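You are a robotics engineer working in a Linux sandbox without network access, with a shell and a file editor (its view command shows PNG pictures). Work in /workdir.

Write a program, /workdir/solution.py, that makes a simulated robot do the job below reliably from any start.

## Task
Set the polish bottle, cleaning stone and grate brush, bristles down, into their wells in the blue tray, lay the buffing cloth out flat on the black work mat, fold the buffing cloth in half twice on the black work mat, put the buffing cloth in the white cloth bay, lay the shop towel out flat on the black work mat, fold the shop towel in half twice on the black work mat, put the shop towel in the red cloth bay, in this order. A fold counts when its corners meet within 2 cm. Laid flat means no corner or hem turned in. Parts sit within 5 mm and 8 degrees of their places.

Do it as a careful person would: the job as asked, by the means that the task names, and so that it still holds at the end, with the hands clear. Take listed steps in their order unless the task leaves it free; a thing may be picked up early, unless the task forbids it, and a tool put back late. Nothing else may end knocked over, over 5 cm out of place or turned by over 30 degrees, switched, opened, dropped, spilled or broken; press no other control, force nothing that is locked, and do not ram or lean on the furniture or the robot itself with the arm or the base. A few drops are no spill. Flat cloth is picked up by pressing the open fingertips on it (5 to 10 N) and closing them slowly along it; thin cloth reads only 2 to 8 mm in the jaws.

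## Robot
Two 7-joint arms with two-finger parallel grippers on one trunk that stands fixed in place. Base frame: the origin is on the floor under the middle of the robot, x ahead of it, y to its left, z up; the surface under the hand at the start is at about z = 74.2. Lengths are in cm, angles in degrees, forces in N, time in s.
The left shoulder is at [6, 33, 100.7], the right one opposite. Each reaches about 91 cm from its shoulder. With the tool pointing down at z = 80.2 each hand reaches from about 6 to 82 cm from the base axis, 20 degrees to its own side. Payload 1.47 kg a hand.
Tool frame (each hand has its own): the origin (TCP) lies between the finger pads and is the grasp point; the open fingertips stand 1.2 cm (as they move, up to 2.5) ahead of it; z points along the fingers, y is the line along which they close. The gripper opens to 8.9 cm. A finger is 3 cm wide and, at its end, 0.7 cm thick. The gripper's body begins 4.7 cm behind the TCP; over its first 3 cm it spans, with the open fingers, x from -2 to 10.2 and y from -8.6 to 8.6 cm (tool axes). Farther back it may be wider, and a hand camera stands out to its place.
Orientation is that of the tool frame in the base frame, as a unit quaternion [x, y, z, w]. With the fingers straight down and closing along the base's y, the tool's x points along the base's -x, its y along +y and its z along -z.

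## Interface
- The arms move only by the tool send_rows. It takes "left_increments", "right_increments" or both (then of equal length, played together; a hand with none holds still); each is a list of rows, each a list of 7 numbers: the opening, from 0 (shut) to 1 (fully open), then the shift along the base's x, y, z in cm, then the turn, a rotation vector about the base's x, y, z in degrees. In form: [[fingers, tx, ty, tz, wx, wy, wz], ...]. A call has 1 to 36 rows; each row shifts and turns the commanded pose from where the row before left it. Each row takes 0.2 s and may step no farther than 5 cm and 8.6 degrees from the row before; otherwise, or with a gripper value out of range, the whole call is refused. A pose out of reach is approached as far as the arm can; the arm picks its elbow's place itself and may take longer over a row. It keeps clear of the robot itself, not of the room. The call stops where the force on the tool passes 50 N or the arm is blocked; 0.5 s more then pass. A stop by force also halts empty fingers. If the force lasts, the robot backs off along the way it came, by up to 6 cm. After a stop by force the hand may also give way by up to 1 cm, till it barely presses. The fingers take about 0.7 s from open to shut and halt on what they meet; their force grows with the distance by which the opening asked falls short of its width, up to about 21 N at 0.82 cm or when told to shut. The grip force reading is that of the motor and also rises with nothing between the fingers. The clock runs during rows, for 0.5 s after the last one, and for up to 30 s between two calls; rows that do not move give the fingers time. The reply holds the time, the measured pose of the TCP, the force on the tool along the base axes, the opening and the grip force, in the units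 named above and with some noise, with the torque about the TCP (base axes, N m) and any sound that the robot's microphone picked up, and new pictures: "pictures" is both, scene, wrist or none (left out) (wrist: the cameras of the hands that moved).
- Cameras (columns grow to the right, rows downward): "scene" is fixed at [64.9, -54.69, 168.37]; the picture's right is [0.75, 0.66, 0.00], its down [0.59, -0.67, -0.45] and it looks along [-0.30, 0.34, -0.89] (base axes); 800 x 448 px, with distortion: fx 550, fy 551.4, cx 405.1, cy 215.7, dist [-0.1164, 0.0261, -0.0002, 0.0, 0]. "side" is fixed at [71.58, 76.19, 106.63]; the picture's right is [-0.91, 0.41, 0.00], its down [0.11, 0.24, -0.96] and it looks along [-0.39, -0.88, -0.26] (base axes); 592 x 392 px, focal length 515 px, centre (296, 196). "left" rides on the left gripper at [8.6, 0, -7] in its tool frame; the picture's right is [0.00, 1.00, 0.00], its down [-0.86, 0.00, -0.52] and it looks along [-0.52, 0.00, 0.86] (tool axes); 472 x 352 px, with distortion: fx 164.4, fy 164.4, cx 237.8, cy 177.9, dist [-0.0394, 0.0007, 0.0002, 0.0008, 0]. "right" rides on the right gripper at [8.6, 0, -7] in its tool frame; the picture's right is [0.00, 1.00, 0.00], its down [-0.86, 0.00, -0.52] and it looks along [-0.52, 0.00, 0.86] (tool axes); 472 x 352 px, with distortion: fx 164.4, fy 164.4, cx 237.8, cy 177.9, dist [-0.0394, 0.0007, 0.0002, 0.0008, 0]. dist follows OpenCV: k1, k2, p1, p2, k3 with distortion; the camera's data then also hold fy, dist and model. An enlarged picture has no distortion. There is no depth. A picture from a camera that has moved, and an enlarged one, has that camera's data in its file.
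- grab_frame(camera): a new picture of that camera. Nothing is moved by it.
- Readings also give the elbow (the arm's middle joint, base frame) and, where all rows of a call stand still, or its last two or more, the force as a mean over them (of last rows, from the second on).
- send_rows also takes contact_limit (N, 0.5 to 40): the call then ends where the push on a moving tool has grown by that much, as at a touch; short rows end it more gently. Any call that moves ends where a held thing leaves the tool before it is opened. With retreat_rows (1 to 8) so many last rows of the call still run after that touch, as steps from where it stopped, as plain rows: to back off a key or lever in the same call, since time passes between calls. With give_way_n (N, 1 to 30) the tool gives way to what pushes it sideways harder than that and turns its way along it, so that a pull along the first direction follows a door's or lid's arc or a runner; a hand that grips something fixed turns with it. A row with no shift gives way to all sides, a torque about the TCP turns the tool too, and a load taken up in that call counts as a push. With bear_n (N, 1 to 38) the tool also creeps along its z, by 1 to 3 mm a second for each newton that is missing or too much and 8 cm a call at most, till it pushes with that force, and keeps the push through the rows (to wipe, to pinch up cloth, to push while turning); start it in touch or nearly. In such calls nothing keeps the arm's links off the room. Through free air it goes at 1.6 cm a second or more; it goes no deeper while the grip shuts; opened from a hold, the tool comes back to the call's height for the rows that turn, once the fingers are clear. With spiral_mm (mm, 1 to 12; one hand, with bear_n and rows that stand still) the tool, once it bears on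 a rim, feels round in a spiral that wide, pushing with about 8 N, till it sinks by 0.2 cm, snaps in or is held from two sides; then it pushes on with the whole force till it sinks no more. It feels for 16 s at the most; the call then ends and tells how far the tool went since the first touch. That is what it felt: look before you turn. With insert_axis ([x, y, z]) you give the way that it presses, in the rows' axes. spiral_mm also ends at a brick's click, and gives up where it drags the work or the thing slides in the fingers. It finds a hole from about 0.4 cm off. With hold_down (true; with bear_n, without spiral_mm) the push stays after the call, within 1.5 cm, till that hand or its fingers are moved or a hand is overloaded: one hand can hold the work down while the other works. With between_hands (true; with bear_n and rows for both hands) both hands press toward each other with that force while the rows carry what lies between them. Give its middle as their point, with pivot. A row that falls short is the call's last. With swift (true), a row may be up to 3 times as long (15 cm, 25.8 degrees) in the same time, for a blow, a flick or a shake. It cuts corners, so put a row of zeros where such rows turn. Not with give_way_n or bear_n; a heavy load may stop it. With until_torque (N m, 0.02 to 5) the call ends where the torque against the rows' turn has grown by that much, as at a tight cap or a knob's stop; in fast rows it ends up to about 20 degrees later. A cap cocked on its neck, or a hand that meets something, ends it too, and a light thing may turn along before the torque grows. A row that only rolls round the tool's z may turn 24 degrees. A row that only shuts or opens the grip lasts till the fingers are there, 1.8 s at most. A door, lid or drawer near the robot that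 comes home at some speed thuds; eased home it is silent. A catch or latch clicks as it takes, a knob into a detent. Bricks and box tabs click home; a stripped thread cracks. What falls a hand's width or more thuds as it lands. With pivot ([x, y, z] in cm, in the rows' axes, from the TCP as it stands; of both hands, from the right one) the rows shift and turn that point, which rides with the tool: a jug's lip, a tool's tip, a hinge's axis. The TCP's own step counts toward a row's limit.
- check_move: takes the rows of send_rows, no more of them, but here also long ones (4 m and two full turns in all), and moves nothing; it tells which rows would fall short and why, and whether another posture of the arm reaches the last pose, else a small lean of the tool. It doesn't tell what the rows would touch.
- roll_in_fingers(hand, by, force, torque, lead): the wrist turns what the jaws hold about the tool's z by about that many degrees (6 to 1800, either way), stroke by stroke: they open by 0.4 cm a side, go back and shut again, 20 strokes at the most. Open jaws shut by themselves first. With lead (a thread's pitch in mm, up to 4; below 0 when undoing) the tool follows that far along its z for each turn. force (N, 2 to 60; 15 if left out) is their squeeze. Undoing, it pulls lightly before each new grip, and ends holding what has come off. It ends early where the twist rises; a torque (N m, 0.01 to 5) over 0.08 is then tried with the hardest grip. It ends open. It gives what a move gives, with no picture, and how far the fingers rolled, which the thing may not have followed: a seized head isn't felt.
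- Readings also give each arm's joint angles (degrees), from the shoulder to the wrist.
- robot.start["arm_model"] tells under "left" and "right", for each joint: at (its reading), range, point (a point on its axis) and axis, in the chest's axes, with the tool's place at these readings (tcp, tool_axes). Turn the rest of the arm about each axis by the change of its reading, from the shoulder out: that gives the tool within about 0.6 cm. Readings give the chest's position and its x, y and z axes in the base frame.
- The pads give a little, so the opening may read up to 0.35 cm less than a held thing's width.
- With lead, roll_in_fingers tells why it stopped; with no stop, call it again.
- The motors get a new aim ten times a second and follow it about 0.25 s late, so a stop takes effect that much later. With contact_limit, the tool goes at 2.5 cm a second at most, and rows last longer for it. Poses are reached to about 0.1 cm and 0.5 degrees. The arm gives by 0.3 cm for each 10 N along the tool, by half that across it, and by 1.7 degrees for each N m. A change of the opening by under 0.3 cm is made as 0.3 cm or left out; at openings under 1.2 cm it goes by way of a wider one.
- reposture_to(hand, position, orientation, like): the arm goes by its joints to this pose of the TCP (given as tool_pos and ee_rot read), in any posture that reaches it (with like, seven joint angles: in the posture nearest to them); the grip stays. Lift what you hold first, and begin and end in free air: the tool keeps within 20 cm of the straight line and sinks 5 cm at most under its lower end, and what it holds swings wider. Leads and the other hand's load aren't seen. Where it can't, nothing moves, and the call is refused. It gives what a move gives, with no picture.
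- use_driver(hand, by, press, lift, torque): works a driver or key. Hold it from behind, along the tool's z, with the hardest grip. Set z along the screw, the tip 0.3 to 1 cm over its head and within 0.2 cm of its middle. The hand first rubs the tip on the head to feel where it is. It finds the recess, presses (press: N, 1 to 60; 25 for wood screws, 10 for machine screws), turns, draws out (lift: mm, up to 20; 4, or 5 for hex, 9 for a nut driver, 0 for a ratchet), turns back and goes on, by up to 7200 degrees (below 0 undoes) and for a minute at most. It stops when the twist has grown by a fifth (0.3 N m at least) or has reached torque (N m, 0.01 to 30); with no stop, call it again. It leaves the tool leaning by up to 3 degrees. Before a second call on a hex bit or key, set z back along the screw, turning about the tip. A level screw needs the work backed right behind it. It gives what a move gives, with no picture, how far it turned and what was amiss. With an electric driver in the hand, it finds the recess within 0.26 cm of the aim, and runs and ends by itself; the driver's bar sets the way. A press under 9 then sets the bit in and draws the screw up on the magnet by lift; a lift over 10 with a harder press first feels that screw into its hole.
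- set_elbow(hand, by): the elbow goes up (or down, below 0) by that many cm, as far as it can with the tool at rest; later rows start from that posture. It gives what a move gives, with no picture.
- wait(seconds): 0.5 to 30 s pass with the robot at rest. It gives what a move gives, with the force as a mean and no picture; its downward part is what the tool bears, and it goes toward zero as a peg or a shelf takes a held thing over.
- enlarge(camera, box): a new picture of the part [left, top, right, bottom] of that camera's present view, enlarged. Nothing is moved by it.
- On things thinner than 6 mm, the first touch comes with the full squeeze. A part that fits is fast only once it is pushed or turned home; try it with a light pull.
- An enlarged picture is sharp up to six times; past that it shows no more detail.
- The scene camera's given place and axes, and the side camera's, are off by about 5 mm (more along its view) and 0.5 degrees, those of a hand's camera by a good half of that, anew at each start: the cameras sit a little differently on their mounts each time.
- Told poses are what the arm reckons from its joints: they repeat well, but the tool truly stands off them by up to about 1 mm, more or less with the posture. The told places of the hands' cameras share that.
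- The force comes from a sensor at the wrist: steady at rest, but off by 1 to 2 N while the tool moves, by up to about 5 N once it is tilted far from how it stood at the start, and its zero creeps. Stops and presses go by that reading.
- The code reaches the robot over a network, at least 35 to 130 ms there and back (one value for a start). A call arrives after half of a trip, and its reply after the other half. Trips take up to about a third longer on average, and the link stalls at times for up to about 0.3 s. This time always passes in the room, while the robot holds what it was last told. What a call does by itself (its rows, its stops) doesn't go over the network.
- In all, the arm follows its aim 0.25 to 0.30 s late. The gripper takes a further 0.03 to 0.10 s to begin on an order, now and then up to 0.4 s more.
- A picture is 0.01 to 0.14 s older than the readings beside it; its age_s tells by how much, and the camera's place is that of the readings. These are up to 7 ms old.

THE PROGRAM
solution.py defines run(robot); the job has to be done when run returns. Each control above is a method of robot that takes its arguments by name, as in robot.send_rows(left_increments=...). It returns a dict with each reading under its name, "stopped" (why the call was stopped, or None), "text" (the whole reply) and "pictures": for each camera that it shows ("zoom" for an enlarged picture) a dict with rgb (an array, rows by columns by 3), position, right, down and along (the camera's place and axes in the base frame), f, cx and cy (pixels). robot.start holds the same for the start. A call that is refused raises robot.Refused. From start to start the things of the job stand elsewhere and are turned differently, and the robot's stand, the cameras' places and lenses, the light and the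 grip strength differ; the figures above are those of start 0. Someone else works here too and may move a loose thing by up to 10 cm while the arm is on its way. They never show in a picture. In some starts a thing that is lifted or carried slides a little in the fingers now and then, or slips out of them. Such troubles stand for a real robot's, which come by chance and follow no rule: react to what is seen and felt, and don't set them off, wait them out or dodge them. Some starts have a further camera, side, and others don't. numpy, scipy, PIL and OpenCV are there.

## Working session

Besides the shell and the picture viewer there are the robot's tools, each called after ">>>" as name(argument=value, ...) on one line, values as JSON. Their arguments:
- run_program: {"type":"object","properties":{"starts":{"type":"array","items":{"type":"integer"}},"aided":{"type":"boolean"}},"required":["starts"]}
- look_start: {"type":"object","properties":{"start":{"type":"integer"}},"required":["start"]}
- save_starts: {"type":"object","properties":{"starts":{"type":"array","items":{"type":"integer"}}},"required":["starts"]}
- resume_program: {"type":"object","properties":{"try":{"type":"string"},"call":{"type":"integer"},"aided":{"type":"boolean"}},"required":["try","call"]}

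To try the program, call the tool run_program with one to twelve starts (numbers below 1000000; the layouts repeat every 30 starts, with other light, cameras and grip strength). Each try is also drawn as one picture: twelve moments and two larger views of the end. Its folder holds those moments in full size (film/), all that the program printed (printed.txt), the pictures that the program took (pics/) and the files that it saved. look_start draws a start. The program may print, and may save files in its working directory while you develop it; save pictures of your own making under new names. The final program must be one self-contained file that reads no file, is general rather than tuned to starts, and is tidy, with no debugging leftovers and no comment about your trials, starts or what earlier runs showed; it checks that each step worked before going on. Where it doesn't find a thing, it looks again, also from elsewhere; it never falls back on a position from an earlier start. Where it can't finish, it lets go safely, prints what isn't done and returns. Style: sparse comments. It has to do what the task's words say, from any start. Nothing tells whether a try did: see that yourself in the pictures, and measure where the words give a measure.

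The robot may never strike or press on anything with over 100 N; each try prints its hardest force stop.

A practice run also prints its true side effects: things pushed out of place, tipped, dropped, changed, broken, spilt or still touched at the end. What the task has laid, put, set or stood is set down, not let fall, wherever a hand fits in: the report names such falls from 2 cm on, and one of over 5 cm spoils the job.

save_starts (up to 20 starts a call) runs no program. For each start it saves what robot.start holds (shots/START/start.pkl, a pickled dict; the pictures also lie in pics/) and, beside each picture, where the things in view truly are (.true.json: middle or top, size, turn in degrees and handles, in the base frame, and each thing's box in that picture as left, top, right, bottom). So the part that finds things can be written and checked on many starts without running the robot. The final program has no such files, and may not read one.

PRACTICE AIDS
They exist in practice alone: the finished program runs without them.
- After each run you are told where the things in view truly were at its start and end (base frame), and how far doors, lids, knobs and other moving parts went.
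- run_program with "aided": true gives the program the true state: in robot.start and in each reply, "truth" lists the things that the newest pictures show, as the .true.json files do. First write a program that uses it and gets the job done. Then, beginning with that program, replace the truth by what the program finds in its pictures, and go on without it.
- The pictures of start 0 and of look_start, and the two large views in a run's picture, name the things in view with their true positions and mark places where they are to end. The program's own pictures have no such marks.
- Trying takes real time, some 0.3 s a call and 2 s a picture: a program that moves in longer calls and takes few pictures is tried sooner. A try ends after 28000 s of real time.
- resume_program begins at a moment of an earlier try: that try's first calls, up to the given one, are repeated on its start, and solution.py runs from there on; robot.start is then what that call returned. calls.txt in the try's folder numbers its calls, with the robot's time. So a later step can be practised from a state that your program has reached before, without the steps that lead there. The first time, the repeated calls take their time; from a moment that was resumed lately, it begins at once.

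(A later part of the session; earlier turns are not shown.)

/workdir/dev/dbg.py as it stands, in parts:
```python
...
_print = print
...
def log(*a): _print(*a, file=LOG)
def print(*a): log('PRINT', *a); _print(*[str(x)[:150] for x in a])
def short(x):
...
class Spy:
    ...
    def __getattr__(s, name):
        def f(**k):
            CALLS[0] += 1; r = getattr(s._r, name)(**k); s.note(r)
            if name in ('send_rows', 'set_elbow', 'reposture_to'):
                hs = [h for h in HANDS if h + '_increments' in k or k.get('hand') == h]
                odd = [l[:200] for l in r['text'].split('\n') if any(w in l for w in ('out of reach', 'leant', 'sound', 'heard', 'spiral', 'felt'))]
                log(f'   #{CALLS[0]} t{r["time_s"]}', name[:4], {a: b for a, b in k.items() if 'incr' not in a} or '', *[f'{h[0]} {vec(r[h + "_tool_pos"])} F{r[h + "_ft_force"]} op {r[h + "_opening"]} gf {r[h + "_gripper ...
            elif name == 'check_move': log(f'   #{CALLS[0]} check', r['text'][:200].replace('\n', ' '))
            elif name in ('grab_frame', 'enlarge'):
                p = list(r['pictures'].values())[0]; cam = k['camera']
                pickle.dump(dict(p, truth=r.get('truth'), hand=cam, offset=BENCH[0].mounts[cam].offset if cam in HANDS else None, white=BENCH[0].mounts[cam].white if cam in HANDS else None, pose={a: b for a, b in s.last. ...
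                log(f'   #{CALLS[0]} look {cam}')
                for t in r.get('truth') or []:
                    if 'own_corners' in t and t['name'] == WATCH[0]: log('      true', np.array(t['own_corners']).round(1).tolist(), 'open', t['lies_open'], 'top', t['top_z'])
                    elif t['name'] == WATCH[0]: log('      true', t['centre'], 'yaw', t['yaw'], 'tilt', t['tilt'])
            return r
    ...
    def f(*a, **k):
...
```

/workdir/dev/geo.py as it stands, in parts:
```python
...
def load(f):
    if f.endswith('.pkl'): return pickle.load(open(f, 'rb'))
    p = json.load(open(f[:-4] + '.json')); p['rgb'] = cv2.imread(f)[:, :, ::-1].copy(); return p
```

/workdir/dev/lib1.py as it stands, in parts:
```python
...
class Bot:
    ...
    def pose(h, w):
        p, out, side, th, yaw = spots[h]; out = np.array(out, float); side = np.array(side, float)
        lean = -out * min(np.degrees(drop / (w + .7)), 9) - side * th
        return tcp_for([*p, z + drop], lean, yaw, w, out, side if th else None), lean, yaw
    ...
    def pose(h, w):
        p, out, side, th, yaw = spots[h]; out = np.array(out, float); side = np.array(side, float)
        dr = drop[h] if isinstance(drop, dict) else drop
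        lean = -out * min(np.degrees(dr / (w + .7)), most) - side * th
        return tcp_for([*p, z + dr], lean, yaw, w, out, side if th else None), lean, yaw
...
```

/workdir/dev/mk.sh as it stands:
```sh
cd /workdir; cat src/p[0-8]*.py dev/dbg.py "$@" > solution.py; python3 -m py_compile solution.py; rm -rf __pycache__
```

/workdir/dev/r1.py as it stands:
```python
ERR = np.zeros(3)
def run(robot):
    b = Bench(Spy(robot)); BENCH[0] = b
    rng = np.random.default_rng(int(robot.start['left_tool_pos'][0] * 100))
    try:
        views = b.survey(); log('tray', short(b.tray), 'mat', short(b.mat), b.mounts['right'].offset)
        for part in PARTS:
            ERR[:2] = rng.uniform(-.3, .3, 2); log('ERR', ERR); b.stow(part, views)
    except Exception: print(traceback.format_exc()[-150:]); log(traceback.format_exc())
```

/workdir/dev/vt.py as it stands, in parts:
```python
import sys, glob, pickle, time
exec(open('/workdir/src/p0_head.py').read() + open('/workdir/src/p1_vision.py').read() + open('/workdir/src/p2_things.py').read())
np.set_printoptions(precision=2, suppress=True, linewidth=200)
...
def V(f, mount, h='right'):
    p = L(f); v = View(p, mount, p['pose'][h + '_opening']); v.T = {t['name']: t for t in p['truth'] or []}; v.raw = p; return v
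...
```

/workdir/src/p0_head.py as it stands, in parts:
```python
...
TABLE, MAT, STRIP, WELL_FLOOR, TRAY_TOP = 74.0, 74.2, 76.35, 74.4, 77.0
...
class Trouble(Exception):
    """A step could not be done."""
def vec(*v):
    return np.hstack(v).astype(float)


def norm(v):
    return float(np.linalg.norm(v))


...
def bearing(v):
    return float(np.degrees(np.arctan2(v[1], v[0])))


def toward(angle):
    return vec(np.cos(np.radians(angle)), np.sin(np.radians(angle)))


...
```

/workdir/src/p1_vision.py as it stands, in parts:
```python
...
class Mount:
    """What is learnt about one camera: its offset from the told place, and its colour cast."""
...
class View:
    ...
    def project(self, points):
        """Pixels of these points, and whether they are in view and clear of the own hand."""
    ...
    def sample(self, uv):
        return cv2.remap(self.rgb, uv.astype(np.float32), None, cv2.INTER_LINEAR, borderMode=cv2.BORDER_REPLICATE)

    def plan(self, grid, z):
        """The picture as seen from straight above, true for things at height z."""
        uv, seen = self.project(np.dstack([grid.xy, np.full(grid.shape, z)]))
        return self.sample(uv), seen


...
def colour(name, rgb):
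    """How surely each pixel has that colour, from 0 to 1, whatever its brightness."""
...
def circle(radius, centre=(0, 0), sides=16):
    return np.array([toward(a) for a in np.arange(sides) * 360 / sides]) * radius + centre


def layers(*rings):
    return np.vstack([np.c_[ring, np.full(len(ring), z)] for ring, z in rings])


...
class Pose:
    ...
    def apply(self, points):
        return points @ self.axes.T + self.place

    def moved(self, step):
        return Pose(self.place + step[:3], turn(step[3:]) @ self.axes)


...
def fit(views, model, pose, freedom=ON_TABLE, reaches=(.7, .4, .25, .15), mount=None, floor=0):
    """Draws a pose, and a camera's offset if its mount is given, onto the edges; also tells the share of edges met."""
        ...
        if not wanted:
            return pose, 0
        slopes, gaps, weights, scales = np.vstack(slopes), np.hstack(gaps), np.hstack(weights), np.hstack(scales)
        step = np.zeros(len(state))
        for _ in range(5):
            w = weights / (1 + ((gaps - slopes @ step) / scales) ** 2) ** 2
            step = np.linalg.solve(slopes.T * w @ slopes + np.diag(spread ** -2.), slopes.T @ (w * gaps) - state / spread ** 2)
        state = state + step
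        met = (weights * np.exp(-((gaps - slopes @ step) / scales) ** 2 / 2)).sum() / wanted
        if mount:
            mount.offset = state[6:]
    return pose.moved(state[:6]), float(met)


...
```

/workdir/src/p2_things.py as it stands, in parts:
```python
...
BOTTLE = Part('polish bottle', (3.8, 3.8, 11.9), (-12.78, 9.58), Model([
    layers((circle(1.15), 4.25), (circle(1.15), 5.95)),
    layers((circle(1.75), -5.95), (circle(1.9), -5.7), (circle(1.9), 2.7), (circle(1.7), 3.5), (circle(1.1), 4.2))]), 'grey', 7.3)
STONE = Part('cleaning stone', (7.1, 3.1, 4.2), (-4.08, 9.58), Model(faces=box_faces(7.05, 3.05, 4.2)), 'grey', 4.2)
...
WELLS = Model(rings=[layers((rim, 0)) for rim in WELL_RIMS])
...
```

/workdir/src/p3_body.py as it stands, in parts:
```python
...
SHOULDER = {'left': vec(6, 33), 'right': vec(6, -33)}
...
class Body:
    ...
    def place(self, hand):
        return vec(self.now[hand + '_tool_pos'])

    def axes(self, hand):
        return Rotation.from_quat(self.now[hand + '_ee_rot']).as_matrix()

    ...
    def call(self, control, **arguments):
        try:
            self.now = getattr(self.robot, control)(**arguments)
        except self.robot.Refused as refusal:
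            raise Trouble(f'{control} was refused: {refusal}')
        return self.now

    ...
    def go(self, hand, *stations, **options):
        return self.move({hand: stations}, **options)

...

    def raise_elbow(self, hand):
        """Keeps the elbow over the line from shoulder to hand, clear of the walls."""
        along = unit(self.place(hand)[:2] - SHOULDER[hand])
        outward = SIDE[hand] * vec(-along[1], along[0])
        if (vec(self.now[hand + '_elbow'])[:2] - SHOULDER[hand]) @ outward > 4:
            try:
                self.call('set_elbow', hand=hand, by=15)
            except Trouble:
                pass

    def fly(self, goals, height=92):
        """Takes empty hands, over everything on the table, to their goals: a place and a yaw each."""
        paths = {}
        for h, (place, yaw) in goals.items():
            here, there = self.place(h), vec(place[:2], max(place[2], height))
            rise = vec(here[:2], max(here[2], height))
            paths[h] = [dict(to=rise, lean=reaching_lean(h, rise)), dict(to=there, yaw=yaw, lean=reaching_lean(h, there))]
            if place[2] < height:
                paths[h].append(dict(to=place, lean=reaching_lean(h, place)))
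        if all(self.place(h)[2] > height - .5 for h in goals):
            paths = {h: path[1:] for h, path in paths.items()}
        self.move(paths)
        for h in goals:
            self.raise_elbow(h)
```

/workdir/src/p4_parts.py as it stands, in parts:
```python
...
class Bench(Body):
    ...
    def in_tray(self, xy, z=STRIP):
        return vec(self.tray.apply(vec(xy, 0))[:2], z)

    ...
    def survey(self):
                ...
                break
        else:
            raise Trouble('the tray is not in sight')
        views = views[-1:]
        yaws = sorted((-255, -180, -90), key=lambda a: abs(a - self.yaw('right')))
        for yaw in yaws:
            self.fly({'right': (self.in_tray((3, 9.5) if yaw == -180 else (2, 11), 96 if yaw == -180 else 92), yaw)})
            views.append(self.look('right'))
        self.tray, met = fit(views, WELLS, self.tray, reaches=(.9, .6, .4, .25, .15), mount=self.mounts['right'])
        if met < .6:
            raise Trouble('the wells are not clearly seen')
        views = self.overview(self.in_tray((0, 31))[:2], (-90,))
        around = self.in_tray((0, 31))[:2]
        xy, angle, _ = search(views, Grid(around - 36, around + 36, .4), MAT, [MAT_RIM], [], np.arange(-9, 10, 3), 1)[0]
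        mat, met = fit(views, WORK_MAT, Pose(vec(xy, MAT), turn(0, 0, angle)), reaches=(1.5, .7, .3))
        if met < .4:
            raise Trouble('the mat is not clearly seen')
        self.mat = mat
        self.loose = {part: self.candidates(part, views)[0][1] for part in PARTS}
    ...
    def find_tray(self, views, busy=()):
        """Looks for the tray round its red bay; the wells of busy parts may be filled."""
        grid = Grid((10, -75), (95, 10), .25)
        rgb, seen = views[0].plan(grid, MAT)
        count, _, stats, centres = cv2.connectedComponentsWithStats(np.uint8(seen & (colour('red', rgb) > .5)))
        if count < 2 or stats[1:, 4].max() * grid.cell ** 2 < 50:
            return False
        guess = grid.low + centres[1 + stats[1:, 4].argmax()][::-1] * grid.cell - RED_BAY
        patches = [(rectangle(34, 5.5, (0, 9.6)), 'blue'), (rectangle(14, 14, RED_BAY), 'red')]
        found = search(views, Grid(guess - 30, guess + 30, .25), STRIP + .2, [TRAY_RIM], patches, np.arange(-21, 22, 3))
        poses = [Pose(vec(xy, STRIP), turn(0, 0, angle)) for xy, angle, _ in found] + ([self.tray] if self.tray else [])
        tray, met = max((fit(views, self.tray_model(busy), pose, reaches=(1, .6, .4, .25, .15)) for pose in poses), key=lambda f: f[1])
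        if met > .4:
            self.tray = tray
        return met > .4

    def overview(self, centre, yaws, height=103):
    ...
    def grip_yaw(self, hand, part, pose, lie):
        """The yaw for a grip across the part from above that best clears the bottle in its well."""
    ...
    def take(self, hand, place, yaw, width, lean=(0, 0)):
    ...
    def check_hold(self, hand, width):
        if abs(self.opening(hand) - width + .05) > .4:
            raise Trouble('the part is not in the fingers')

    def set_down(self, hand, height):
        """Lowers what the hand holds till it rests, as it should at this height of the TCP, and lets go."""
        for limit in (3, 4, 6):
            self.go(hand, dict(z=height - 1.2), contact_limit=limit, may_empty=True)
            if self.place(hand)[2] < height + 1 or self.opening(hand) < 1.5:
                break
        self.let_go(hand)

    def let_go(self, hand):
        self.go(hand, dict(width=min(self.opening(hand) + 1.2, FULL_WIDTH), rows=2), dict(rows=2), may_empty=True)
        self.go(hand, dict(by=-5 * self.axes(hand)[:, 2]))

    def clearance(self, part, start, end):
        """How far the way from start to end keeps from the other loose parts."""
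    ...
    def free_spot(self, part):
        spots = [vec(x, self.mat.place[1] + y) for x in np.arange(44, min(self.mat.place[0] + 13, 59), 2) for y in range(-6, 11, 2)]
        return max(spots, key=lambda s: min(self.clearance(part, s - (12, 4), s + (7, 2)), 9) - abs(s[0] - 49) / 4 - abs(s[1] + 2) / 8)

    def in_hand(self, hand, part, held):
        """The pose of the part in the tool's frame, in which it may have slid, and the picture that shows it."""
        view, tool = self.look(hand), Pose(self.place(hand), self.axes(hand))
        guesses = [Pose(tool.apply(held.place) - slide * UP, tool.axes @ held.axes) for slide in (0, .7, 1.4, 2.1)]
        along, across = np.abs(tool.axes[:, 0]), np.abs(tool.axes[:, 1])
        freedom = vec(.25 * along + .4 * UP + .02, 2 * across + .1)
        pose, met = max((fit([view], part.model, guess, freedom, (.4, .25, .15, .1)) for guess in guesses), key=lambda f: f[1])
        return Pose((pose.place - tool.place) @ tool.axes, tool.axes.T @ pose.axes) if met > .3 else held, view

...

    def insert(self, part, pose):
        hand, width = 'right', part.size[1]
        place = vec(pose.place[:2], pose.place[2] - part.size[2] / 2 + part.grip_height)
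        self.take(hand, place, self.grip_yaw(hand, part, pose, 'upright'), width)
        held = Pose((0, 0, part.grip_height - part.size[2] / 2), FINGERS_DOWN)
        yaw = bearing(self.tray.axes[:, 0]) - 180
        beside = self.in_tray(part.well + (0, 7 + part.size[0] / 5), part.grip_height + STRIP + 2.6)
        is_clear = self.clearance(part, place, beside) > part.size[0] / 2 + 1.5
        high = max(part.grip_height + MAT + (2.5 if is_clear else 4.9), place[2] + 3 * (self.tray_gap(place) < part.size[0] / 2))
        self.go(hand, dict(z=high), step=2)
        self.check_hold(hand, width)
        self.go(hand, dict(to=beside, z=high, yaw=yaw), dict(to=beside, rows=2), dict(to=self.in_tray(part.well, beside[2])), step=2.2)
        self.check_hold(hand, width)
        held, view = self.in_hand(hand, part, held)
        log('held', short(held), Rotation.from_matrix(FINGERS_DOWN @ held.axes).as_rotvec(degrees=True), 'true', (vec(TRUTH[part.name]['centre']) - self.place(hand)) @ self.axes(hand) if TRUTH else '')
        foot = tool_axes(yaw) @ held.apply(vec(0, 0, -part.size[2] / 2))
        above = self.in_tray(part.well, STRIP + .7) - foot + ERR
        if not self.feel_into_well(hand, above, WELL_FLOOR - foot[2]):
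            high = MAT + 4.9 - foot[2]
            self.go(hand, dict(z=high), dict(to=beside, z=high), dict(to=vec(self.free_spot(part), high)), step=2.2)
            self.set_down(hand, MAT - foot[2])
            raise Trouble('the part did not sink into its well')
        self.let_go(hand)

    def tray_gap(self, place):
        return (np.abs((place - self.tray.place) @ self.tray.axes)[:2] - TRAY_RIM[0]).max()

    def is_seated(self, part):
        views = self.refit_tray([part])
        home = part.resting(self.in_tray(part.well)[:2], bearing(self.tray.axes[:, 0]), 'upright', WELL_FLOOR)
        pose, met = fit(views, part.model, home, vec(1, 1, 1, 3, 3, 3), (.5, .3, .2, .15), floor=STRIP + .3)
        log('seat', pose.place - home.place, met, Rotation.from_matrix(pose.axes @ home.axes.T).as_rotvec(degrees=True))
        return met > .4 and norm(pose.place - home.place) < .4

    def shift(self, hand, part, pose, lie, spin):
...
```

```bash
cd /workdir && grep -B3 -m1 "PRINT" runs/052_start3/log.txt | cut -c1-420; echo; grep -m1 -B4 "fell short" runs/052_start35/log.txt | cut -c1-420; echo; grep -m1 -A48 "^held <\[-0.01" runs/052_start14/log.txt | grep -v "contact_limit" | cut -c1-110 | head -32; grep -B22 -m1 "^ERR \[-0.05" runs/052_start14/log.txt | grep "fit\|true" | cut -c1-100
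```

```text
 -> candidates ((0.58 <[56.74  7.28 76.3 ] 142> upright) (0.18 <[56.8   7.7  75.75] 142> side) (0.16 <[56.07  7.99 77.75] 87> end) (0.16 <[57.92  6.65 77.75] 57> end) (0.11 <[68.75 -4.76 77.75] 17> end))
approach (cleaning stone <[56.74  7.28 76.3 ] 142> upright)
   #32 t61.8 send  r [56.96  5.23 91.28] F[0.1, 0.1, -0.2] op 5.0 gf 0.1 ey -30 j7 102  right hand out of reach, approached as far as the arm can: row 7 (row 7: joint 1 at its end (1 is at the shoulder); short by 2.1 cm and 3.0 degrees)
PRINT cleaning stone: a hand fell short of its place

 -> fit (<[ 56.32 -20.58  76.1 ] 132> 0.44)
 -> candidates ((0.21 <[ 17.51 -33.03  76.1 ] 72> end) (0.15 <[ 21.84 -32.07  76.1 ] 38> end) (0.12 <[ 31.21 -26.94  80.15] -8> upright) (0.11 <[ 56.32 -20.58  76.1 ] 132> end) (0.10 <[ 41.78 -26.91  80.15] -2> upright))
approach (polish bottle <[ 17.51 -33.03  76.1 ] 72> end)
   #55 t100.2 send  r [ 20.86 -32.17  91.43] F[0.5, 0.0, 0.0] op 8.87 gf 0.1 ey -45 j7 -58  right hand out of reach, approached as far as the arm can: row 10 (row 10: the arm would meet the robot's body; short by 0.9 cm and 3.0 degrees)
PRINT polish bottle: a hand fell short of its place

held <[-0.01  0.    2.03] -180> [-0.01 -1.09 -0.01] true [ 0.08 -0.01  2.05]
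   #181 t303.8 send  r [ 46.59 -27.92  80.98] F[1.6, 3.5, 3.6] op 3.14 gf 27.5 ey -45 j7 37 
   #183 t306.7 send {'bear_n': 5} r [ 46.6  -27.96  80.34] F[-0.2, 0.0, 3.9] op 3.14 gf 27.8 ey -45 j7 38 
rest [6.09 8.98] 0.2999999999999998
   #184 t307.6 send  r [ 46.47 -27.96  80.51] F[0.4, 1.2, -0.7] op 3.14 gf 27.2 ey -45 j7 38 
   #185 t309.1 send  r [ 46.43 -27.54  80.8 ] F[0.0, 0.4, -0.1] op 3.14 gf 26.2 ey -45 j7 37 
   #187 t311.9 send {'bear_n': 5} r [ 46.45 -27.55  80.33] F[-1.8, -0.3, 5.6] op 3.07 gf 27.5 ey -45 j7 38 
rest [-0.85 -0.74] 5.699999999999999
   #188 t312.7 send  r [ 46.48 -27.53  80.5 ] F[0.0, 0.3, -0.4] op 3.07 gf 27.6 ey -45 j7 38 
   #189 t314.1 send  r [ 46.53 -27.48  80.73] F[0.1, 0.2, -0.4] op 3.07 gf 27.2 ey -45 j7 37 
   #191 t317.0 send {'bear_n': 5} r [ 46.58 -27.43  80.33] F[-1.1, 0.2, 4.8] op 3.07 gf 27.7 ey -45 j7 38 
rest [ 2.46 -2.31] 5.2
   #192 t317.8 send  r [ 46.52 -27.46  80.52] F[0.1, 0.4, -0.3] op 3.07 gf 28.1 ey -45 j7 37 
   #193 t319.2 send  r [ 46.43 -27.3   80.75] F[-0.1, 0.4, -0.2] op 3.07 gf 26.8 ey -45 j7 38 
   #195 t322.0 send {'bear_n': 5} r [ 46.43 -27.37  80.33] F[0.4, -0.8, 5.0] op 3.07 gf 27.7 ey -45 j7 38 
rest [-3.27  0.34] 5.2
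   #196 t322.8 send  r [ 46.41 -27.37  80.51] F[-0.1, 0.3, -0.4] op 3.07 gf 27.0 ey -45 j7 38 
   #197 t324.2 send  r [ 46.51 -27.31  80.84] F[0.1, 0.5, -0.3] op 3.07 gf 27.4 ey -45 j7 37 
   #199 t327.0 send {'bear_n': 5} r [ 46.59 -27.32  80.34] F[-1.4, 0.9, 5.0] op 3.07 gf 27.4 ey -45 j7 38 
rest [3.39 0.08] 5.3
   #200 t327.8 send  r [ 46.57 -27.41  80.55] F[0.0, 0.5, -0.5] op 3.07 gf 27.2 ey -45 j7 38 
   #201 t329.2 send  r [ 46.4  -27.29  80.76] F[0.1, 0.3, -0.4] op 3.07 gf 27.2 ey -45 j7 37 
   #203 t332.1 send {'bear_n': 5} r [ 46.47 -27.26  80.35] F[-0.2, 0.3, 4.6] op 3.07 gf 27.1 ey -45 j7 38 
rest [ 3.24 -0.4 ] 5.0
   #204 t332.9 send  r [ 46.34 -27.31  80.51] F[0.0, 0.3, -0.3] op 3.07 gf 26.8 ey -45 j7 38 
   #205 t334.3 send  r [ 46.31 -27.29  80.76] F[0.1, 0.3, -0.4] op 3.07 gf 27.8 ey -45 j7 37 
   #207 t337.2 send {'bear_n': 5} r [ 46.34 -27.32  80.31] F[-1.4, 0.0, 3.4] op 3.07 gf 27.6 ey -45 j7 37 
rest [ 2.35 -0.74] 3.8
   #208 t338.0 send  r [ 46.32 -27.36  80.54] F[0.0, 0.3, -0.3] op 3.07 gf 26.9 ey -45 j7 37 
   #209 t339.4 send  r [ 46.19 -27.15  80.75] F[0.0, 0.2, -0.4] op 3.07 gf 27.3 ey -45 j7 37 
   #211 t342.2 send {'bear_n': 5} r [ 46.21 -27.14  80.33] F[-0.8, 0.0, 3.6] op 3.07 gf 27.3 ey -45 j7 38 
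rest [ 2.3 -1.3] 4.0
refit_tray ((polish bottle))
      true [42.5, -26.4, 78.1] yaw 105.0 tilt 89
      true [42.5, -26.4, 78.1] yaw 105.0 tilt 89
 -> fit (<[ 50.62 -37.19  76.35] 0> 0.74)
 -> fit (<[ 52.9  -37.19  76.35] 0> 0.59)
 -> fit (<[ 50.6  -35.62  76.35] 0> 0.47)
 -> fit (<[ 50.62 -37.19  76.35] 0> 0.74)
 -> refit_tray ( )
 -> fit (<[ 37.86 -27.65  80.09] -0> 0.51)
```

```bash
cd /workdir && grep -B60 -m1 "PRINT" runs/052_start3/log.txt | grep "#" | grep -v look | cut -c1-130 | tail -14; python3 - <<'E'
import pickle, numpy as np
np.set_printoptions(precision=2, suppress=True, linewidth=200)
s = pickle.load(open('/workdir/shots/0/start.pkl','rb'))
m = s['arm_model']['right']
print(type(m), list(m.keys()) if isinstance(m, dict) else '')
print(m)
E
```

```text
   #16 t32.3 send {'contact_limit': 6} r [64.19 -3.01 81.5 ] F[0.0, 0.1, 0.0] op 6.0 gf 0.0 ey -12 j7 4 
   #17 t34.5 send  r [64.19 -2.99 81.53] F[-0.1, 0.3, 0.1] op 3.8 gf 27.5 ey -12 j7 4 
   #18 t35.7 send  r [64.14 -3.04 86.3 ] F[-0.3, -0.2, -1.2] op 3.8 gf 27.1 ey -13 j7 6 
   #19 t40.0 send  r [ 42.83 -22.42  86.37] F[0.0, 0.2, -1.1] op 3.8 gf 27.1 ey -20 j7 -11 
   #21 t41.5 send  r [ 42.53 -22.21  86.53] F[0.0, 0.1, -1.0] op 3.8 gf 26.9 ey -20 j7 -11 
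   #22 t44.3 send {'contact_limit': 3} r [ 42.49 -22.2   83.52] F[0.1, -0.9, -0.1] op 3.8 gf 27.2 ey -20 j7 -10 10 (right hand): t
   #23 t46.0 send {'bear_n': 5} r [ 42.54 -22.29  83.11] F[0.3, -2.5, -1.3] op 3.8 gf 27.5 ey -20 j7 -10 
   #24 t47.6 send  r [ 42.47 -22.19  83.1 ] F[0.1, -0.1, -0.2] op 5.0 gf 0.0 ey -20 j7 -10 
   #25 t48.6 send  r [ 42.54 -22.17  88.08] F[0.3, 0.0, 0.0] op 5.0 gf 0.0 ey -19 j7 -11 
   #26 t51.6 send  r [ 59.55 -26.06  96.  ] F[-0.1, 0.2, 0.2] op 5.0 gf 0.1 ey -43 j7 -62 
   #27 t53.0 set_ {'hand': 'right', 'by': 15} r [ 59.54 -26.04  95.98] F[0.1, 0.3, 0.1] op 5.0 gf 0.1 ey -36 j7 -74  right hand ou
   #29 t56.1 send  r [ 59.75 -20.97  93.99] F[-0.1, -0.2, 0.3] op 5.0 gf 0.0 ey -36 j7 24 
   #30 t57.2 set_ {'hand': 'right', 'by': 15} r [ 59.7  -21.02  93.97] F[0.0, -0.1, 0.1] op 5.0 gf 0.0 ey -34 j7 20  right hand ou
   #32 t61.8 send  r [56.96  5.23 91.28] F[0.1, 0.1, -0.2] op 5.0 gf 0.1 ey -30 j7 102  right hand out of reach, approached as far
<class 'dict'> ['at', 'range', 'point', 'axis', 'slides', 'tcp', 'tool_axes']
{'at': [79.34, -33.1, -45.45, 119.71, -23.09, 85.34, -139.09], 'range': [[-175.0, 175.0], [-116.0, 118.0], [-175.0, 175.0], [-3.0, 181.0], [-175.0, 175.0], [-95.0, 178.0], [-175.0, 175.0]], 'point': [[6.0, -33.0, 0.0], [6.0, -33.0, 0.0], [3.04, -48.73, 24.54], [7.29, -46.38, 26.56], [35.5, -25.91, 30.85], [35.5, -25.91, 30.85], [41.24, -20.95, 21.14]], 'axis': [[0.0, 0.0, 1.0], [-0.9828, 0.1849, 0.0], [-0.101, -0.5367, 0.8377], [-0.5791, 0.7164, 0.3892], [0.7527, 0.6532, -0.0823], [-0.6555, 0.7552, -0.0018], [0.0003, -0.0021, -1.0]], 'slides': [False, False, False, False, False, False, False], 'tcp': [41.24, -20.98, 6.16], 'tool_axes': [[-1.0, -0.0008, -0.0003], [-0.0008, 1.0, -0.0021], [0.0003, -0.0021, -1.0]]}
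```

```bash
cd /workdir && python3 - <<'E'
p = open('dev/dbg.py').read()
p = p.replace("""j7 {r[h + "_joint angles"][6]:.0f}'""", """j7 {r[h + "_joint angles"][6]:.0f} J{np.round(r[h + "_joint angles"][:5]).astype(int).tolist()}'""")
p = p.replace("def print(*a): log('PRINT', *a); _print(*[str(x)[:150] for x in a])", "SAID = []\ndef print(*a):\n    log('PRINT', *a); SAID.append(1)\n    if len(SAID) < 4: _print(*[str(x)[:110] for x in a])\n    if len(SAID) > MOST[0]: raise SystemExit\nMOST = [6]")
open('dev/dbg.py', 'w').write(p)

p = open('src/p3_body.py').read()
a, b = p.index("    def raise_elbow(self"), p.index("    def fly(self")
p = p[:a] + '''    def raise_elbow(self, hand):
        """Brings the arm back into the upright plane through its hand: clear of the walls and of its joints' ends."""
        joints = self.now[hand + '_joint angles']
        if abs(joints[2]) > 35 or abs(joints[4]) > 15:
            like = [bearing(self.place(hand)[:2] - SHOULDER[hand]), joints[1] * np.cos(np.radians(joints[2])), 0, joints[3], 0, *joints[5:]]
            try:
                self.call('reposture_to', hand=hand, position=self.place(hand).tolist(), orientation=self.now[hand + '_ee_rot'], like=like)
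            except Trouble as trouble:
                log('REPOSTURE', trouble)

''' + p[b:]
open('src/p3_body.py', 'w').write(p)

p = open('src/p2_things.py').read()
p = p.replace("'grey', 7.3)", "'grey', 7.6)")
open('src/p2_things.py', 'w').write(p)

p = open('src/p4_parts.py').read()
p = p.replace("""        held, view = self.in_hand(hand, part, held)
""", """        held = held if part is BOTTLE else self.in_hand(hand, part, held)
""")
p = p.replace("""in which it may have slid, and the picture that shows it.""", """in which it may have slid.""").replace("if met > .3 else held, view", "if met > .3 else held")
p = p.replace("""        return met > .4 and norm(pose.place - home.place) < .4
""", """        top = [view.sample(view.project(pose.apply(layers((circle(.6), part.size[2] / 2))))[0][None]) for view in views]
        log('top', [colour(part.tint, rgb).mean() for rgb in top])
        return met > .6 and norm(pose.place - home.place) < .8 and pose.axes[2, 2] > .996 and colour(part.tint, top[0]).mean() > .5
""")
open('src/p4_parts.py', 'w').write(p)
p = open('src/p2_things.py').read()
p = p.replace("'grey', 7.6)", "'blue', 7.6)")
open('src/p2_things.py', 'w').write(p)
E
sh dev/mk.sh dev/r1.py
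```

```text
(no output)
```

>>> run_program(starts=[0,3], aided=true)

```text
start 0: the program ran to its end; ended at 289 s after 176 calls; force stops 0; side effects: none; picture: runs/053_start0/film.png
truly, at the start (base frame, cm): polish bottle middle [46.0, -0.5, 80.1], turned 168.0 degrees; cleaning stone middle [33.0, -6.5, 76.3], turned -17.0 degrees; grate brush middle [51.1, -21.3, 76.1], turned -60.0 degrees; buffing cloth middle [29.9, 26.3, 74.5], its own corners [[19.6, 39.8, 74.1], [20.8, 13.5, 74.1], [39.4, 12.4, 74.1], [40.0, 38.9, 74.1]], 64% lying open; black work mat top [40.6, -11.1, 74.2], turned -90.0 degrees; white cloth bay top [31.6, -45.3, 74.3], turned -90.0 degrees; shop towel middle [59.6, 26.7, 74.9], its own corners [[54.1, 40.9, 74.1], [45.8, 15.9, 74.2], [67.5, 12.9, 74.1], [72.2, 38.2, 74.1]], 61% lying open; red cloth bay top [49.6, -45.3, 74.3], turned -90.0 degrees; care kit tray middle [40.6, -42.1, 75.5], turned -90.0 degrees
truly, at the end (base frame, cm): polish bottle middle [27.6, -32.7, 80.3], turned 166.0 degrees; cleaning stone middle [36.6, -32.7, 76.5], turned -90.0 degrees; grate brush middle [50.1, -32.4, 76.3], turned -90.0 degrees; buffing cloth middle [29.9, 26.3, 74.5], its own corners [[19.6, 39.8, 74.1], [20.8, 13.5, 74.1], [39.4, 12.4, 74.1], [40.0, 38.9, 74.1]], 64% lying open; black work mat top [40.6, -11.1, 74.2], turned -90.0 degrees; white cloth bay top [31.6, -45.4, 74.3], turned -90.0 degrees; shop towel middle [59.6, 26.7, 74.9], its own corners [[54.1, 40.9, 74.1], [45.8, 15.9, 74.2], [67.5, 12.9, 74.1], [72.2, 38.2, 74.1]], 61% lying open; red cloth bay top [49.6, -45.3, 74.3], turned -90.0 degrees; care kit tray middle [40.6, -42.2, 75.5], turned -90.0 degrees
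polish bottle: the part did not sink into its well
polish bottle: the part did not sink into its well

start 3: the program ran to its end; ended at 144 s after 83 calls; force stops 0; side effects: none; picture: runs/053_start3/film.png
truly, at the start (base frame, cm): polish bottle middle [64.3, -3.0, 80.1], turned 178.0 degrees; cleaning stone middle [56.7, 7.2, 76.3], turned 52.0 degrees; grate brush middle [49.4, -6.0, 76.1], turned 103.0 degrees; buffing cloth middle [47.0, 32.6, 74.6], its own corners [[36.5, 46.2, 74.1], [38.3, 19.6, 74.1], [56.9, 19.1, 74.1], [56.5, 45.3, 74.1]], 62% lying open; black work mat top [55.6, -1.1, 74.2], turned -90.0 degrees; white cloth bay top [46.6, -35.3, 74.3], turned -90.0 degrees; shop towel middle [73.2, 37.6, 74.8], its own corners [[62.5, 48.4, 74.1], [64.8, 22.3, 74.1], [86.0, 28.1, 74.1], [80.1, 53.2, 74.1]], 61% lying open; red cloth bay top [64.6, -35.3, 74.3], turned -90.0 degrees; care kit tray middle [55.6, -32.1, 75.5], turned -90.0 degrees
truly, at the end (base frame, cm): polish bottle middle [42.7, -22.2, 80.3], turned 178.0 degrees; cleaning stone middle [51.5, -22.4, 76.5], turned 89.0 degrees; grate brush middle [65.2, -22.7, 76.4], turned 90.0 degrees; buffing cloth middle [47.0, 32.6, 74.6], its own corners [[36.5, 46.2, 74.1], [38.3, 19.6, 74.1], [56.9, 19.1, 74.1], [56.5, 45.3, 74.1]], 62% lying open; black work mat top [55.6, -1.1, 74.2], turned -90.0 degrees; white cloth bay top [46.5, -35.1, 74.3], turned -90.0 degrees; shop towel middle [73.2, 37.6, 74.8], its own corners [[62.5, 48.4, 74.1], [64.8, 22.3, 74.1], [86.0, 28.1, 74.1], [80.1, 53.2, 74.1]], 61% lying open; red cloth bay top [64.5, -35.2, 74.3], turned -90.0 degrees; care kit tray middle [55.6, -32.0, 75.5], turned -90.0 degrees
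```

```bash
cd /workdir && for d in runs/053_*; do echo "== $d"; grep "^held\|^rest\|^seat\|^ERR\|PRINT\|^top\|REPOS" $d/log.txt | cut -c1-130; done; grep "#" runs/053_start3/log.txt | grep -v "look\|contact\|bear" | sed 's/F\[.*ey/ey/; s/{.*}//' | cut -c1-110 | head -42
```

```text
== runs/053_start0
ERR [-0.16  0.11  0.  ]
held <[0.   0.   1.65] 180> [0. 0. 0.] true [0.03 0.   1.62]
rest [-2.51  1.96] 3.7
rest [ 0.86 -0.33] 3.8
rest [ 0.11 -2.26] 4.5
rest [ 3.03 -1.75] 3.7
rest [-2.    0.94] 4.0
rest [-0.56 -0.88] 4.5
rest [-3.8  -3.55] 3.2
rest [1.53 2.06] 4.1
PRINT polish bottle: the part did not sink into its well
held <[0.   0.   1.65] 180> [0. 0. 0.] true [ 0.01 -0.03  1.67]
rest [-4.89  1.46] 3.4
rest [-0.33 -0.16] 3.3
rest [-3.62 -0.94] 3.7
rest [-0.14  2.16] 3.8
rest [ 1.25 -1.84] 3.3
rest [1.43 2.89] 3.8
rest [-0.76 -3.49] 4.2
rest [-0.7   2.08] 4.3
PRINT polish bottle: the part did not sink into its well
held <[0.   0.   1.65] 180> [0. 0. 0.] true [0.04 0.05 1.7 ]
rest [-6.55  1.88] 0.7000000000000001
seat [0.66 0.02 0.39] 0.7664526725081291 [-0.07  0.32 -0.5 ]
top [np.float32(1.0), np.float32(0.9499977)]
ERR [ 0.02 -0.07  0.  ]
held <[-0.31 -0.    2.46] -180> [-0.   -2.04 -0.01] true [0.02 0.08 2.09]
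seat [ 0.4  -0.12 -0.13] 0.83300206092361 [ 0.33 -1.68 -0.26]
top [np.float32(1.0), np.float32(1.0)]
ERR [0.23 0.12 0.  ]
held <[-0.12 -0.04  2.45] 180> [0.03 1.44 0.04] true [ 0.1  -0.    2.25]
seat [0.1  0.08 0.27] 0.6970660941146699 [-3.77  2.47  0.1 ]
top [np.float32(1.0), np.float32(1.0)]
== runs/053_start3
ERR [-0.07  0.23  0.  ]
held <[0.   0.   1.65] 180> [0. 0. 0.] true [0.01 0.03 1.63]
rest [ 1.   -0.87] 0.8
seat [0.23 0.24 0.42] 0.7937763964789402 [ 0.5  -0.91  1.55]
top [np.float32(1.0), np.float32(1.0)]
ERR [-0.2  -0.25  0.  ]
held <[-0.02  0.02  2.13] -180> [ 0.01 -0.78 -0.03] true [0.03 0.05 2.1 ]
rest [-2.1  -1.72] 5.1000000000000005
seat [ 0.02 -0.01  0.06] 0.8864623749954904 [ 1.17  0.25 -0.15]
top [np.float32(1.0), np.float32(1.0)]
ERR [ 0.09 -0.25  0.  ]
held <[-0.05  0.02  2.26] -180> [-0.02  0.77 -0.06] true [-0.02  0.01  2.29]
seat [ 0.17 -0.27  0.33] 0.8448045439473162 [-4.86 -3.07  0.13]
top [np.float32(1.0), np.float32(1.0)]
seat [ 0.19 -0.2   0.11] 0.790481185113689 [-1.72 -1.03 -0.17]
top [np.float32(1.0), np.float32(1.0)]
   #1 t1.6 send  l [ 40.03  36.05 102.  ] ey -40 j7 -145 J[85, -18, -56, 117, -15] 
   #2 t3.6 repo  r [ 46.03 -16.98 101.96] ey -33 j7 -158 J[22, -9, -1, 118, 0] 
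   #4 t6.9 send  r [ 57.56 -21.27  92.02] ey -30 j7 -78 J[18, 14, -5, 107, 1] 
   #6 t10.0 send  r [ 58.48 -22.65  95.97] ey -30 j7 9 J[23, 13, -13, 102, 3] 
   #8 t12.8 send  r [ 57.48 -21.3   91.89] ey -28 j7 84 J[30, 14, -19, 108, 5] 
   #10 t17.7 send  r [ 59.59  -1.18 103.06] ey -23 j7 -58 J[27, 32, 6, 63, -3] 
   #12 t27.8 send  r [64.36 -3.02 92.07] ey -21 j7 24 J[34, 41, -11, 67, 7] 
   #14 t28.9 send  r [64.32 -2.98 88.85] ey -21 j7 23 J[34, 42, -11, 70, 8] 
   #16 t34.5 send  r [64.32 -2.92 81.77] ey -20 j7 22 J[34, 46, -10, 75, 8] 
   #17 t35.8 send  r [64.31 -2.99 86.71] ey -21 j7 23 J[34, 43, -10, 72, 8] 
   #18 t40.0 send  r [ 42.8  -22.48  86.53] ey -34 j7 18 J[32, -8, -16, 144, -2] 
   #19 t41.4 send  r [ 42.82 -22.24  84.7 ] ey -33 j7 19 J[32, -6, -16, 145, -3] 
   #22 t45.4 send  r [ 42.85 -22.25  83.33] ey -32 j7 18 J[32, -3, -16, 145, -2] 
   #23 t46.8 send  r [ 42.7  -22.09  83.41] ey -32 j7 19 J[32, -4, -15, 145, -2] 
   #26 t52.9 send  r [ 42.66 -22.11  81.97] ey -32 j7 17 J[32, -2, -15, 146, -1] 
   #27 t53.9 send  r [ 42.58 -22.02  86.76] ey -34 j7 19 J[31, -9, -15, 144, -3] 
   #28 t57.1 send  r [ 59.7  -26.07  95.96] ey -30 j7 -86 J[24, 15, -18, 100, 5] 
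   #30 t60.1 send  r [ 59.54 -21.06  93.99] ey -27 j7 6 J[37, 18, -28, 100, 9] 
   #32 t64.4 send  r [56.77  7.29 90.96] ey -16 j7 68 J[54, 41, -25, 71, 17] 
   #33 t65.7 repo  r [56.74  7.34 90.94] ey -18 j7 75 J[41, 39, -4, 72, 3] 
   #35 t66.9 send  r [56.64  7.19 83.4 ] ey -18 j7 75 J[41, 43, -4, 78, 3] 
   #37 t68.6 send  r [56.65  7.27 82.91] ey -18 j7 74 J[41, 43, -4, 79, 3] 
   #39 t73.5 send  r [56.61  7.24 78.43] ey -17 j7 74 J[41, 46, -3, 80, 3] 
   #40 t74.7 send  r [56.57  7.29 83.21] ey -18 j7 74 J[41, 42, -4, 79, 3] 
   #41 t78.5 send  r [ 51.56 -22.36  83.2 ] ey -30 j7 13 J[17, 11, -4, 128, 1] 
   #43 t80.0 send  r [ 51.43 -22.52  81.24] ey -30 j7 12 J[17, 13, -4, 129, 2] 
   #46 t84.0 send  r [ 51.46 -22.5   80.59] ey -30 j7 12 J[17, 14, -4, 129, 2] 
   #47 t85.4 send  r [ 51.51 -22.4   80.8 ] ey -30 j7 13 J[17, 14, -4, 129, 2] 
   #50 t91.5 send  r [ 51.5  -22.41  78.7 ] ey -29 j7 12 J[17, 17, -4, 129, 2] 
   #51 t92.5 send  r [ 51.49 -22.41  83.43] ey -30 j7 13 J[17, 11, -4, 128, 1] 
   #52 t95.9 send  r [ 59.65 -25.87  95.96] ey -31 j7 -83 J[8, 14, 0, 101, 0] 
   #54 t99.1 send  r [ 59.63 -20.99  94.06] ey -29 j7 11 J[19, 16, -7, 101, 2] 
   #56 t103.9 send  r [49.51 -5.99 90.98] ey -27 j7 20 J[30, 11, 2, 113, -1] 
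   #58 t105.2 send  r [49.43 -5.6  83.02] ey -26 j7 20 J[30, 19, 2, 117, 0] 
   #60 t106.3 send  r [49.32 -6.04 82.49] ey -26 j7 20 J[30, 19, 2, 118, -1] 
   #62 t111.4 send  r [49.42 -5.92 78.47] ey -24 j7 20 J[32, 24, 0, 119, 0] 
   #63 t112.4 send  r [49.43 -5.91 80.84] ey -25 j7 20 J[32, 21, 0, 118, 0] 
   #64 t116.1 send  r [ 64.91 -22.29  83.19] ey -28 j7 8 J[15, 33, -6, 95, 4] 
   #66 t117.6 send  r [ 65.23 -22.65  81.19] ey -28 j7 8 J[14, 35, -6, 94, 4] 
   #69 t123.2 send  r [ 65.16 -22.61  78.62] ey -28 j7 8 J[14, 38, -5, 95, 4] 
   #70 t124.2 send  r [ 65.16 -22.69  83.51] ey -28 j7 8 J[14, 33, -6, 93, 4] 
   #71 t127.7 send  r [ 59.52 -25.91  96.04] ey -32 j7 -82 J[2, 14, 6, 101, -1] 
```

```bash
cd /workdir && python3 - <<'E'
p = open('src/p4_parts.py').read()
a, b = p.index("    def in_hand(self"), p.index("    def tray_gap(self")
p = p[:a] + '''    def insert(self, part, pose):
        hand, width = 'right', part.size[1]
        place = vec(pose.place[:2], pose.place[2] - part.size[2] / 2 + part.grip_height)
        self.take(hand, place, self.grip_yaw(hand, part, pose, 'upright'), width)
        upright = dict(yaw=bearing(self.tray.axes[:, 0]) - 180, lean=(0, 0))
        well = self.in_tray(part.well, part.grip_height + STRIP + 2.6)
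        beside = self.in_tray(part.well + (0, 7 + part.size[0] / 5), well[2])
        is_clear = self.clearance(part, place, beside) > part.size[0] / 2 + 1.5 and self.tray_gap(place) > part.size[0] / 2
        high, home = part.grip_height + MAT + 4.9, part.grip_height + WELL_FLOOR
        self.go(hand, dict(z=high - 2.4 * is_clear), step=2)
        self.check_hold(hand, width)
        self.go(hand, dict(upright, to=beside, z=high - 2.4 * is_clear), dict(to=beside, rows=2), dict(to=well), dict(rows=2), step=2.2)
        self.check_hold(hand, width)
        self.go(hand, dict(upright, to=well))
        self.go(hand, dict(upright, to=well, z=home - .8, rows=16), contact_limit=3)
        if self.place(hand)[2] > home + .25:
            self.go(hand, dict(rows=5), bear_n=6)
        if self.place(hand)[2] > home + 1.2 and not self.feel_for_hole(hand) and self.place(hand)[2] > home + 1.2:
            self.go(hand, dict(z=high + 2), dict(to=beside, z=high + 2), dict(to=vec(self.free_spot(part), high)), step=2.2)
            self.set_down(hand, part.grip_height + MAT)
            raise Trouble('the part did not sink into its well')
        self.let_go(hand)

    def feel_for_hole(self, hand):
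        self.call('send_rows', **{hand + '_increments': [[0] * 7] * 3}, bear_n=8, spiral_mm=6)
        return 'held from two sides' in (self.now['stopped'] or '')

''' + p[b:]
p = p.replace("""        log('top', [colour(part.tint, rgb).mean() for rgb in top])
""", "").replace("""        top = [view.sample(view.project(pose.apply(layers((circle(.6), part.size[2] / 2))))[0][None]) for view in views]
""", """        top = views[0].sample(views[0].project(pose.apply(layers((circle(.6), part.size[2] / 2))))[0][None])
""").replace("pose.axes[2, 2] > .996 and colour(part.tint, top[0]).mean() > .5", "pose.axes[2, 2] > .99 and colour(part.tint, top).mean() > .5")
p = p.replace("norm(pose.place - home.place) < .8", "norm(pose.place - home.place) < .95")
open('src/p4_parts.py', 'w').write(p)
E
for s in 0 3; do grep "^tray" runs/053_start$s/log.txt | cut -c1-120; grep -A6 "^find_tray" runs/053_start$s/log.txt | grep "^ -> fit" | awk '{q=$NF; gsub(/\)/,"",q); if (q>0.62) print}' | uniq | cut -c1-60; done
```

```text
tray <[ 39.41 -42.1   76.35] 0> mat <[ 40.53 -11.39  74.2 ] 0> [ 0.1   0.52 -0.3  -0.06  0.1   0.18]
 -> fit (<[ 40.34 -42.12  76.35] 0> 0.63)
 -> fit (<[ 40.34 -42.14  76.35] 0> 0.63)
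tray <[ 55.63 -32.06  76.35] -0> mat <[55.66 -1.05 74.2 ] -0> [ 0.24 -0.2  -1.07  0.02 -0.02 -0.12]
 -> fit (<[ 55.56 -31.9   76.35] -0> 0.81)
 -> fit (<[ 53.85 -31.89  76.35] -0> 0.65)
 -> fit (<[ 55.56 -31.9   76.35] -0> 0.81)
 -> fit (<[ 55.5  -31.89  76.35] -1> 0.82)
 -> fit (<[ 57.9  -31.92  76.35] -1> 0.63)
 -> fit (<[ 53.84 -31.88  76.35] -1> 0.68)
 -> fit (<[ 55.5  -31.89  76.35] -1> 0.82)
 -> fit (<[ 55.51 -31.9   76.35] -0> 0.73)
 -> fit (<[ 55.5  -31.94  76.35] -0> 0.73)
```

```bash
cd /workdir && python3 - <<'E'
p = open('src/p1_vision.py').read()
p = p.replace("""        met = (weights * np.exp(-((gaps - slopes @ step) / scales) ** 2 / 2)).sum() / wanted
""", """        hits = weights * np.exp(-((gaps - slopes @ step) / scales) ** 2 / 2)
        facing = np.stack([(slopes[:, :2] @ toward(a)) ** 2 for a in range(0, 180, 10)]) / ((slopes[:, :2] ** 2).sum(1) + 1e-9)
        met = (hits.sum() + (facing @ hits / (facing.sum(1) + 1e-9)).min() * len(hits)) / 2 / wanted
""")
open('src/p1_vision.py', 'w').write(p)
p = open('src/p4_parts.py').read()
p = p.replace("""        self.tray, met = fit(views, WELLS, self.tray, reaches=(.9, .6, .4, .25, .15), mount=self.mounts['right'])
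        if met < .6:
""", """        mount, fits = self.mounts['right'], []
        for shift in ((0, 0), (1.2, 0), (-1.2, 0), (0, 1), (0, -1)):
            mount.offset = np.zeros(6)
            guess = self.tray.moved(vec(shift, 0, 0, 0, 0))
            fits.append((*fit(views, WELLS, guess, reaches=(.9, .6, .4, .25, .15), mount=mount), mount.offset))
        self.tray, met, mount.offset = max(fits, key=lambda f: f[1])
        if met < .6:
""")
open('src/p4_parts.py', 'w').write(p)
E
cat > dev/t7.py <<'E'
exec(open('/workdir/dev/pv.py').read().split("if __name__")[0])
exec(open('/workdir/src/p3_body.py').read() + open('/workdir/src/p4_parts.py').read())
import re
for d in sorted(glob.glob('/workdir/runs/05[13]_*')):
    fs = sorted(glob.glob(d + '/v*.pkl'))[:4]; m = Mount(); vs = [V(f, m) for f in fs]
    b = Bench.__new__(Bench); b.seated = []; b.tray = None; t0 = time.time(); ok = b.find_tray(vs[:1]); out = []
    if not ok: print(d, 'not found'); continue
    for shift in ((0, 0), (1.2, 0), (-1.2, 0)):
        m.offset = np.zeros(6); p, q = fit(vs, WELLS, b.tray.moved(vec(shift, 0, 0, 0, 0)), reaches=(.9, .6, .4, .25, .15), mount=m); out.append(f'{p.place[:2]} {q:.2f}')
    print(d[-10:], b.tray.place[:2], *out, f'{time.time()-t0:.1f}')
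E
python3 dev/t7.py
```

```text
051_start0 [ 39.65 -41.96] [ 39.39 -42.11] 0.42 [ 40.56 -42.13] 0.94 [ 38.34 -42.12] 0.42 0.5
51_start14 [ 50.51 -37.3 ] [ 50.64 -37.17] 0.96 [ 50.64 -37.17] 0.96 [ 49.38 -37.16] 0.41 0.5
51_start18 [ 47.63 -32.2 ] [ 47.19 -32.11] 0.33 [ 48.28 -32.11] 0.38 [ 46.14 -32.1 ] 0.32 0.5
051_start3 [ 55.7  -32.24] [ 55.61 -32.08] 0.94 [ 55.61 -32.08] 0.94 [ 55.38 -32.06] 0.42 0.5
51_start31 [ 40.   -31.88] [ 40.61 -32.13] 0.96 [ 40.61 -32.13] 0.96 [ 38.62 -32.13] 0.35 0.5
51_start35 [ 40.42 -37.27] [ 40.58 -37.13] 0.96 [ 40.58 -37.13] 0.96 [ 38.97 -37.14] 0.40 0.5
51_start36 [ 40.33 -41.91] [ 40.57 -42.17] 0.96 [ 40.57 -42.17] 0.96 [ 38.99 -42.15] 0.39 0.5
51_start39 [ 45.78 -27.45] [ 45.6  -27.16] 0.96 [ 45.6  -27.16] 0.96 [ 45.6  -27.16] 0.96 0.5
051_start6 [ 40.22 -41.89] [ 40.66 -42.09] 0.95 [ 40.66 -42.09] 0.95 [ 39.19 -42.07] 0.44 0.5
051_start9 [ 45.43 -27.04] [ 45.53 -27.05] 0.97 [ 45.53 -27.05] 0.97 [ 45.53 -27.05] 0.97 0.5
053_start0 [ 39.65 -41.94] [ 39.41 -42.1 ] 0.42 [ 40.52 -42.12] 0.95 [ 38.4  -42.11] 0.42 0.5
053_start3 [ 55.55 -32.25] [ 55.63 -32.06] 0.96 [ 55.62 -32.06] 0.96 [ 54.64 -32.04] 0.36 0.6
```

```bash
cd /workdir && python3 - <<'E'
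p = open('src/p4_parts.py').read()
p = p.replace("""        rgb, seen = views[0].plan(grid, MAT)
        count, _, stats, centres = cv2.connectedComponentsWithStats(np.uint8(seen & (colour('red', rgb) > .5)))
""", """        red = np.any([seen & (colour('red', rgb) > .5) for rgb, seen in (view.plan(grid, MAT) for view in views)], axis=0)
        count, _, stats, centres = cv2.connectedComponentsWithStats(np.uint8(red))
""")
p = p.replace("""        mount, fits = self.mounts['right'], []
""", """        self.find_tray(views)
        mount, fits = self.mounts['right'], []
""")
p = p.replace("""        if met > .4:
            self.tray = tray
        return met > .4
""", """        is_found = met > (.5 if self.tray else .25)
        self.tray = tray if is_found else self.tray
        return is_found
""")
open('src/p4_parts.py', 'w').write(p)
p = open('dev/t7.py').read()
p = p.replace("    for shift in ((0, 0), (1.2, 0), (-1.2, 0)):", "    out.append(str(b.tray.place[:2])); out.append(b.find_tray(vs))\n    for shift in ((0, 0), (1.2, 0)):")
open('dev/t7.py', 'w').write(p)
E
python3 dev/t7.py; sh dev/mk.sh dev/r1.py; sed -i 's/ERR\[:2\] = rng.uniform(-.3, .3, 2); log(.ERR., ERR); //' dev/r1.py; sh dev/mk.sh dev/r1.py
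```

```text
051_start0 [ 39.65 -41.96] [ 39.65 -41.96] False [ 39.39 -42.11] 0.42 [ 40.56 -42.13] 0.94 1.2
51_start14 [ 50.51 -37.3 ] [ 50.51 -37.3 ] False [ 50.64 -37.17] 0.96 [ 50.64 -37.17] 0.96 1.1
51_start18 [ 47.63 -32.2 ] [ 47.63 -32.2 ] False [ 47.19 -32.11] 0.33 [ 48.28 -32.11] 0.38 1.1
051_start3 [ 55.7  -32.24] [ 55.7  -32.24] False [ 55.61 -32.08] 0.94 [ 55.61 -32.08] 0.94 1.1
51_start31 [ 40.   -31.88] [ 40.   -31.88] False [ 40.61 -32.13] 0.96 [ 40.61 -32.13] 0.96 1.1
51_start35 [ 40.42 -37.27] [ 40.42 -37.27] False [ 40.58 -37.13] 0.96 [ 40.58 -37.13] 0.96 1.1
51_start36 [ 40.33 -41.91] [ 40.33 -41.91] False [ 40.57 -42.17] 0.96 [ 40.57 -42.17] 0.96 1.1
51_start39 [ 45.78 -27.45] [ 45.78 -27.45] False [ 45.6  -27.16] 0.96 [ 45.6  -27.16] 0.96 1.1
051_start6 [ 40.56 -42.13] [ 40.22 -41.89] True [ 40.66 -42.09] 0.95 [ 40.66 -42.09] 0.95 1.2
051_start9 [ 45.53 -27.22] [ 45.43 -27.04] True [ 45.53 -27.05] 0.97 [ 45.53 -27.05] 0.97 1.2
053_start0 [ 39.65 -41.94] [ 39.65 -41.94] False [ 39.41 -42.1 ] 0.42 [ 40.52 -42.12] 0.95 1.2
053_start3 [ 55.55 -32.25] [ 55.55 -32.25] False [ 55.63 -32.06] 0.96 [ 55.62 -32.06] 0.96 1.1
```

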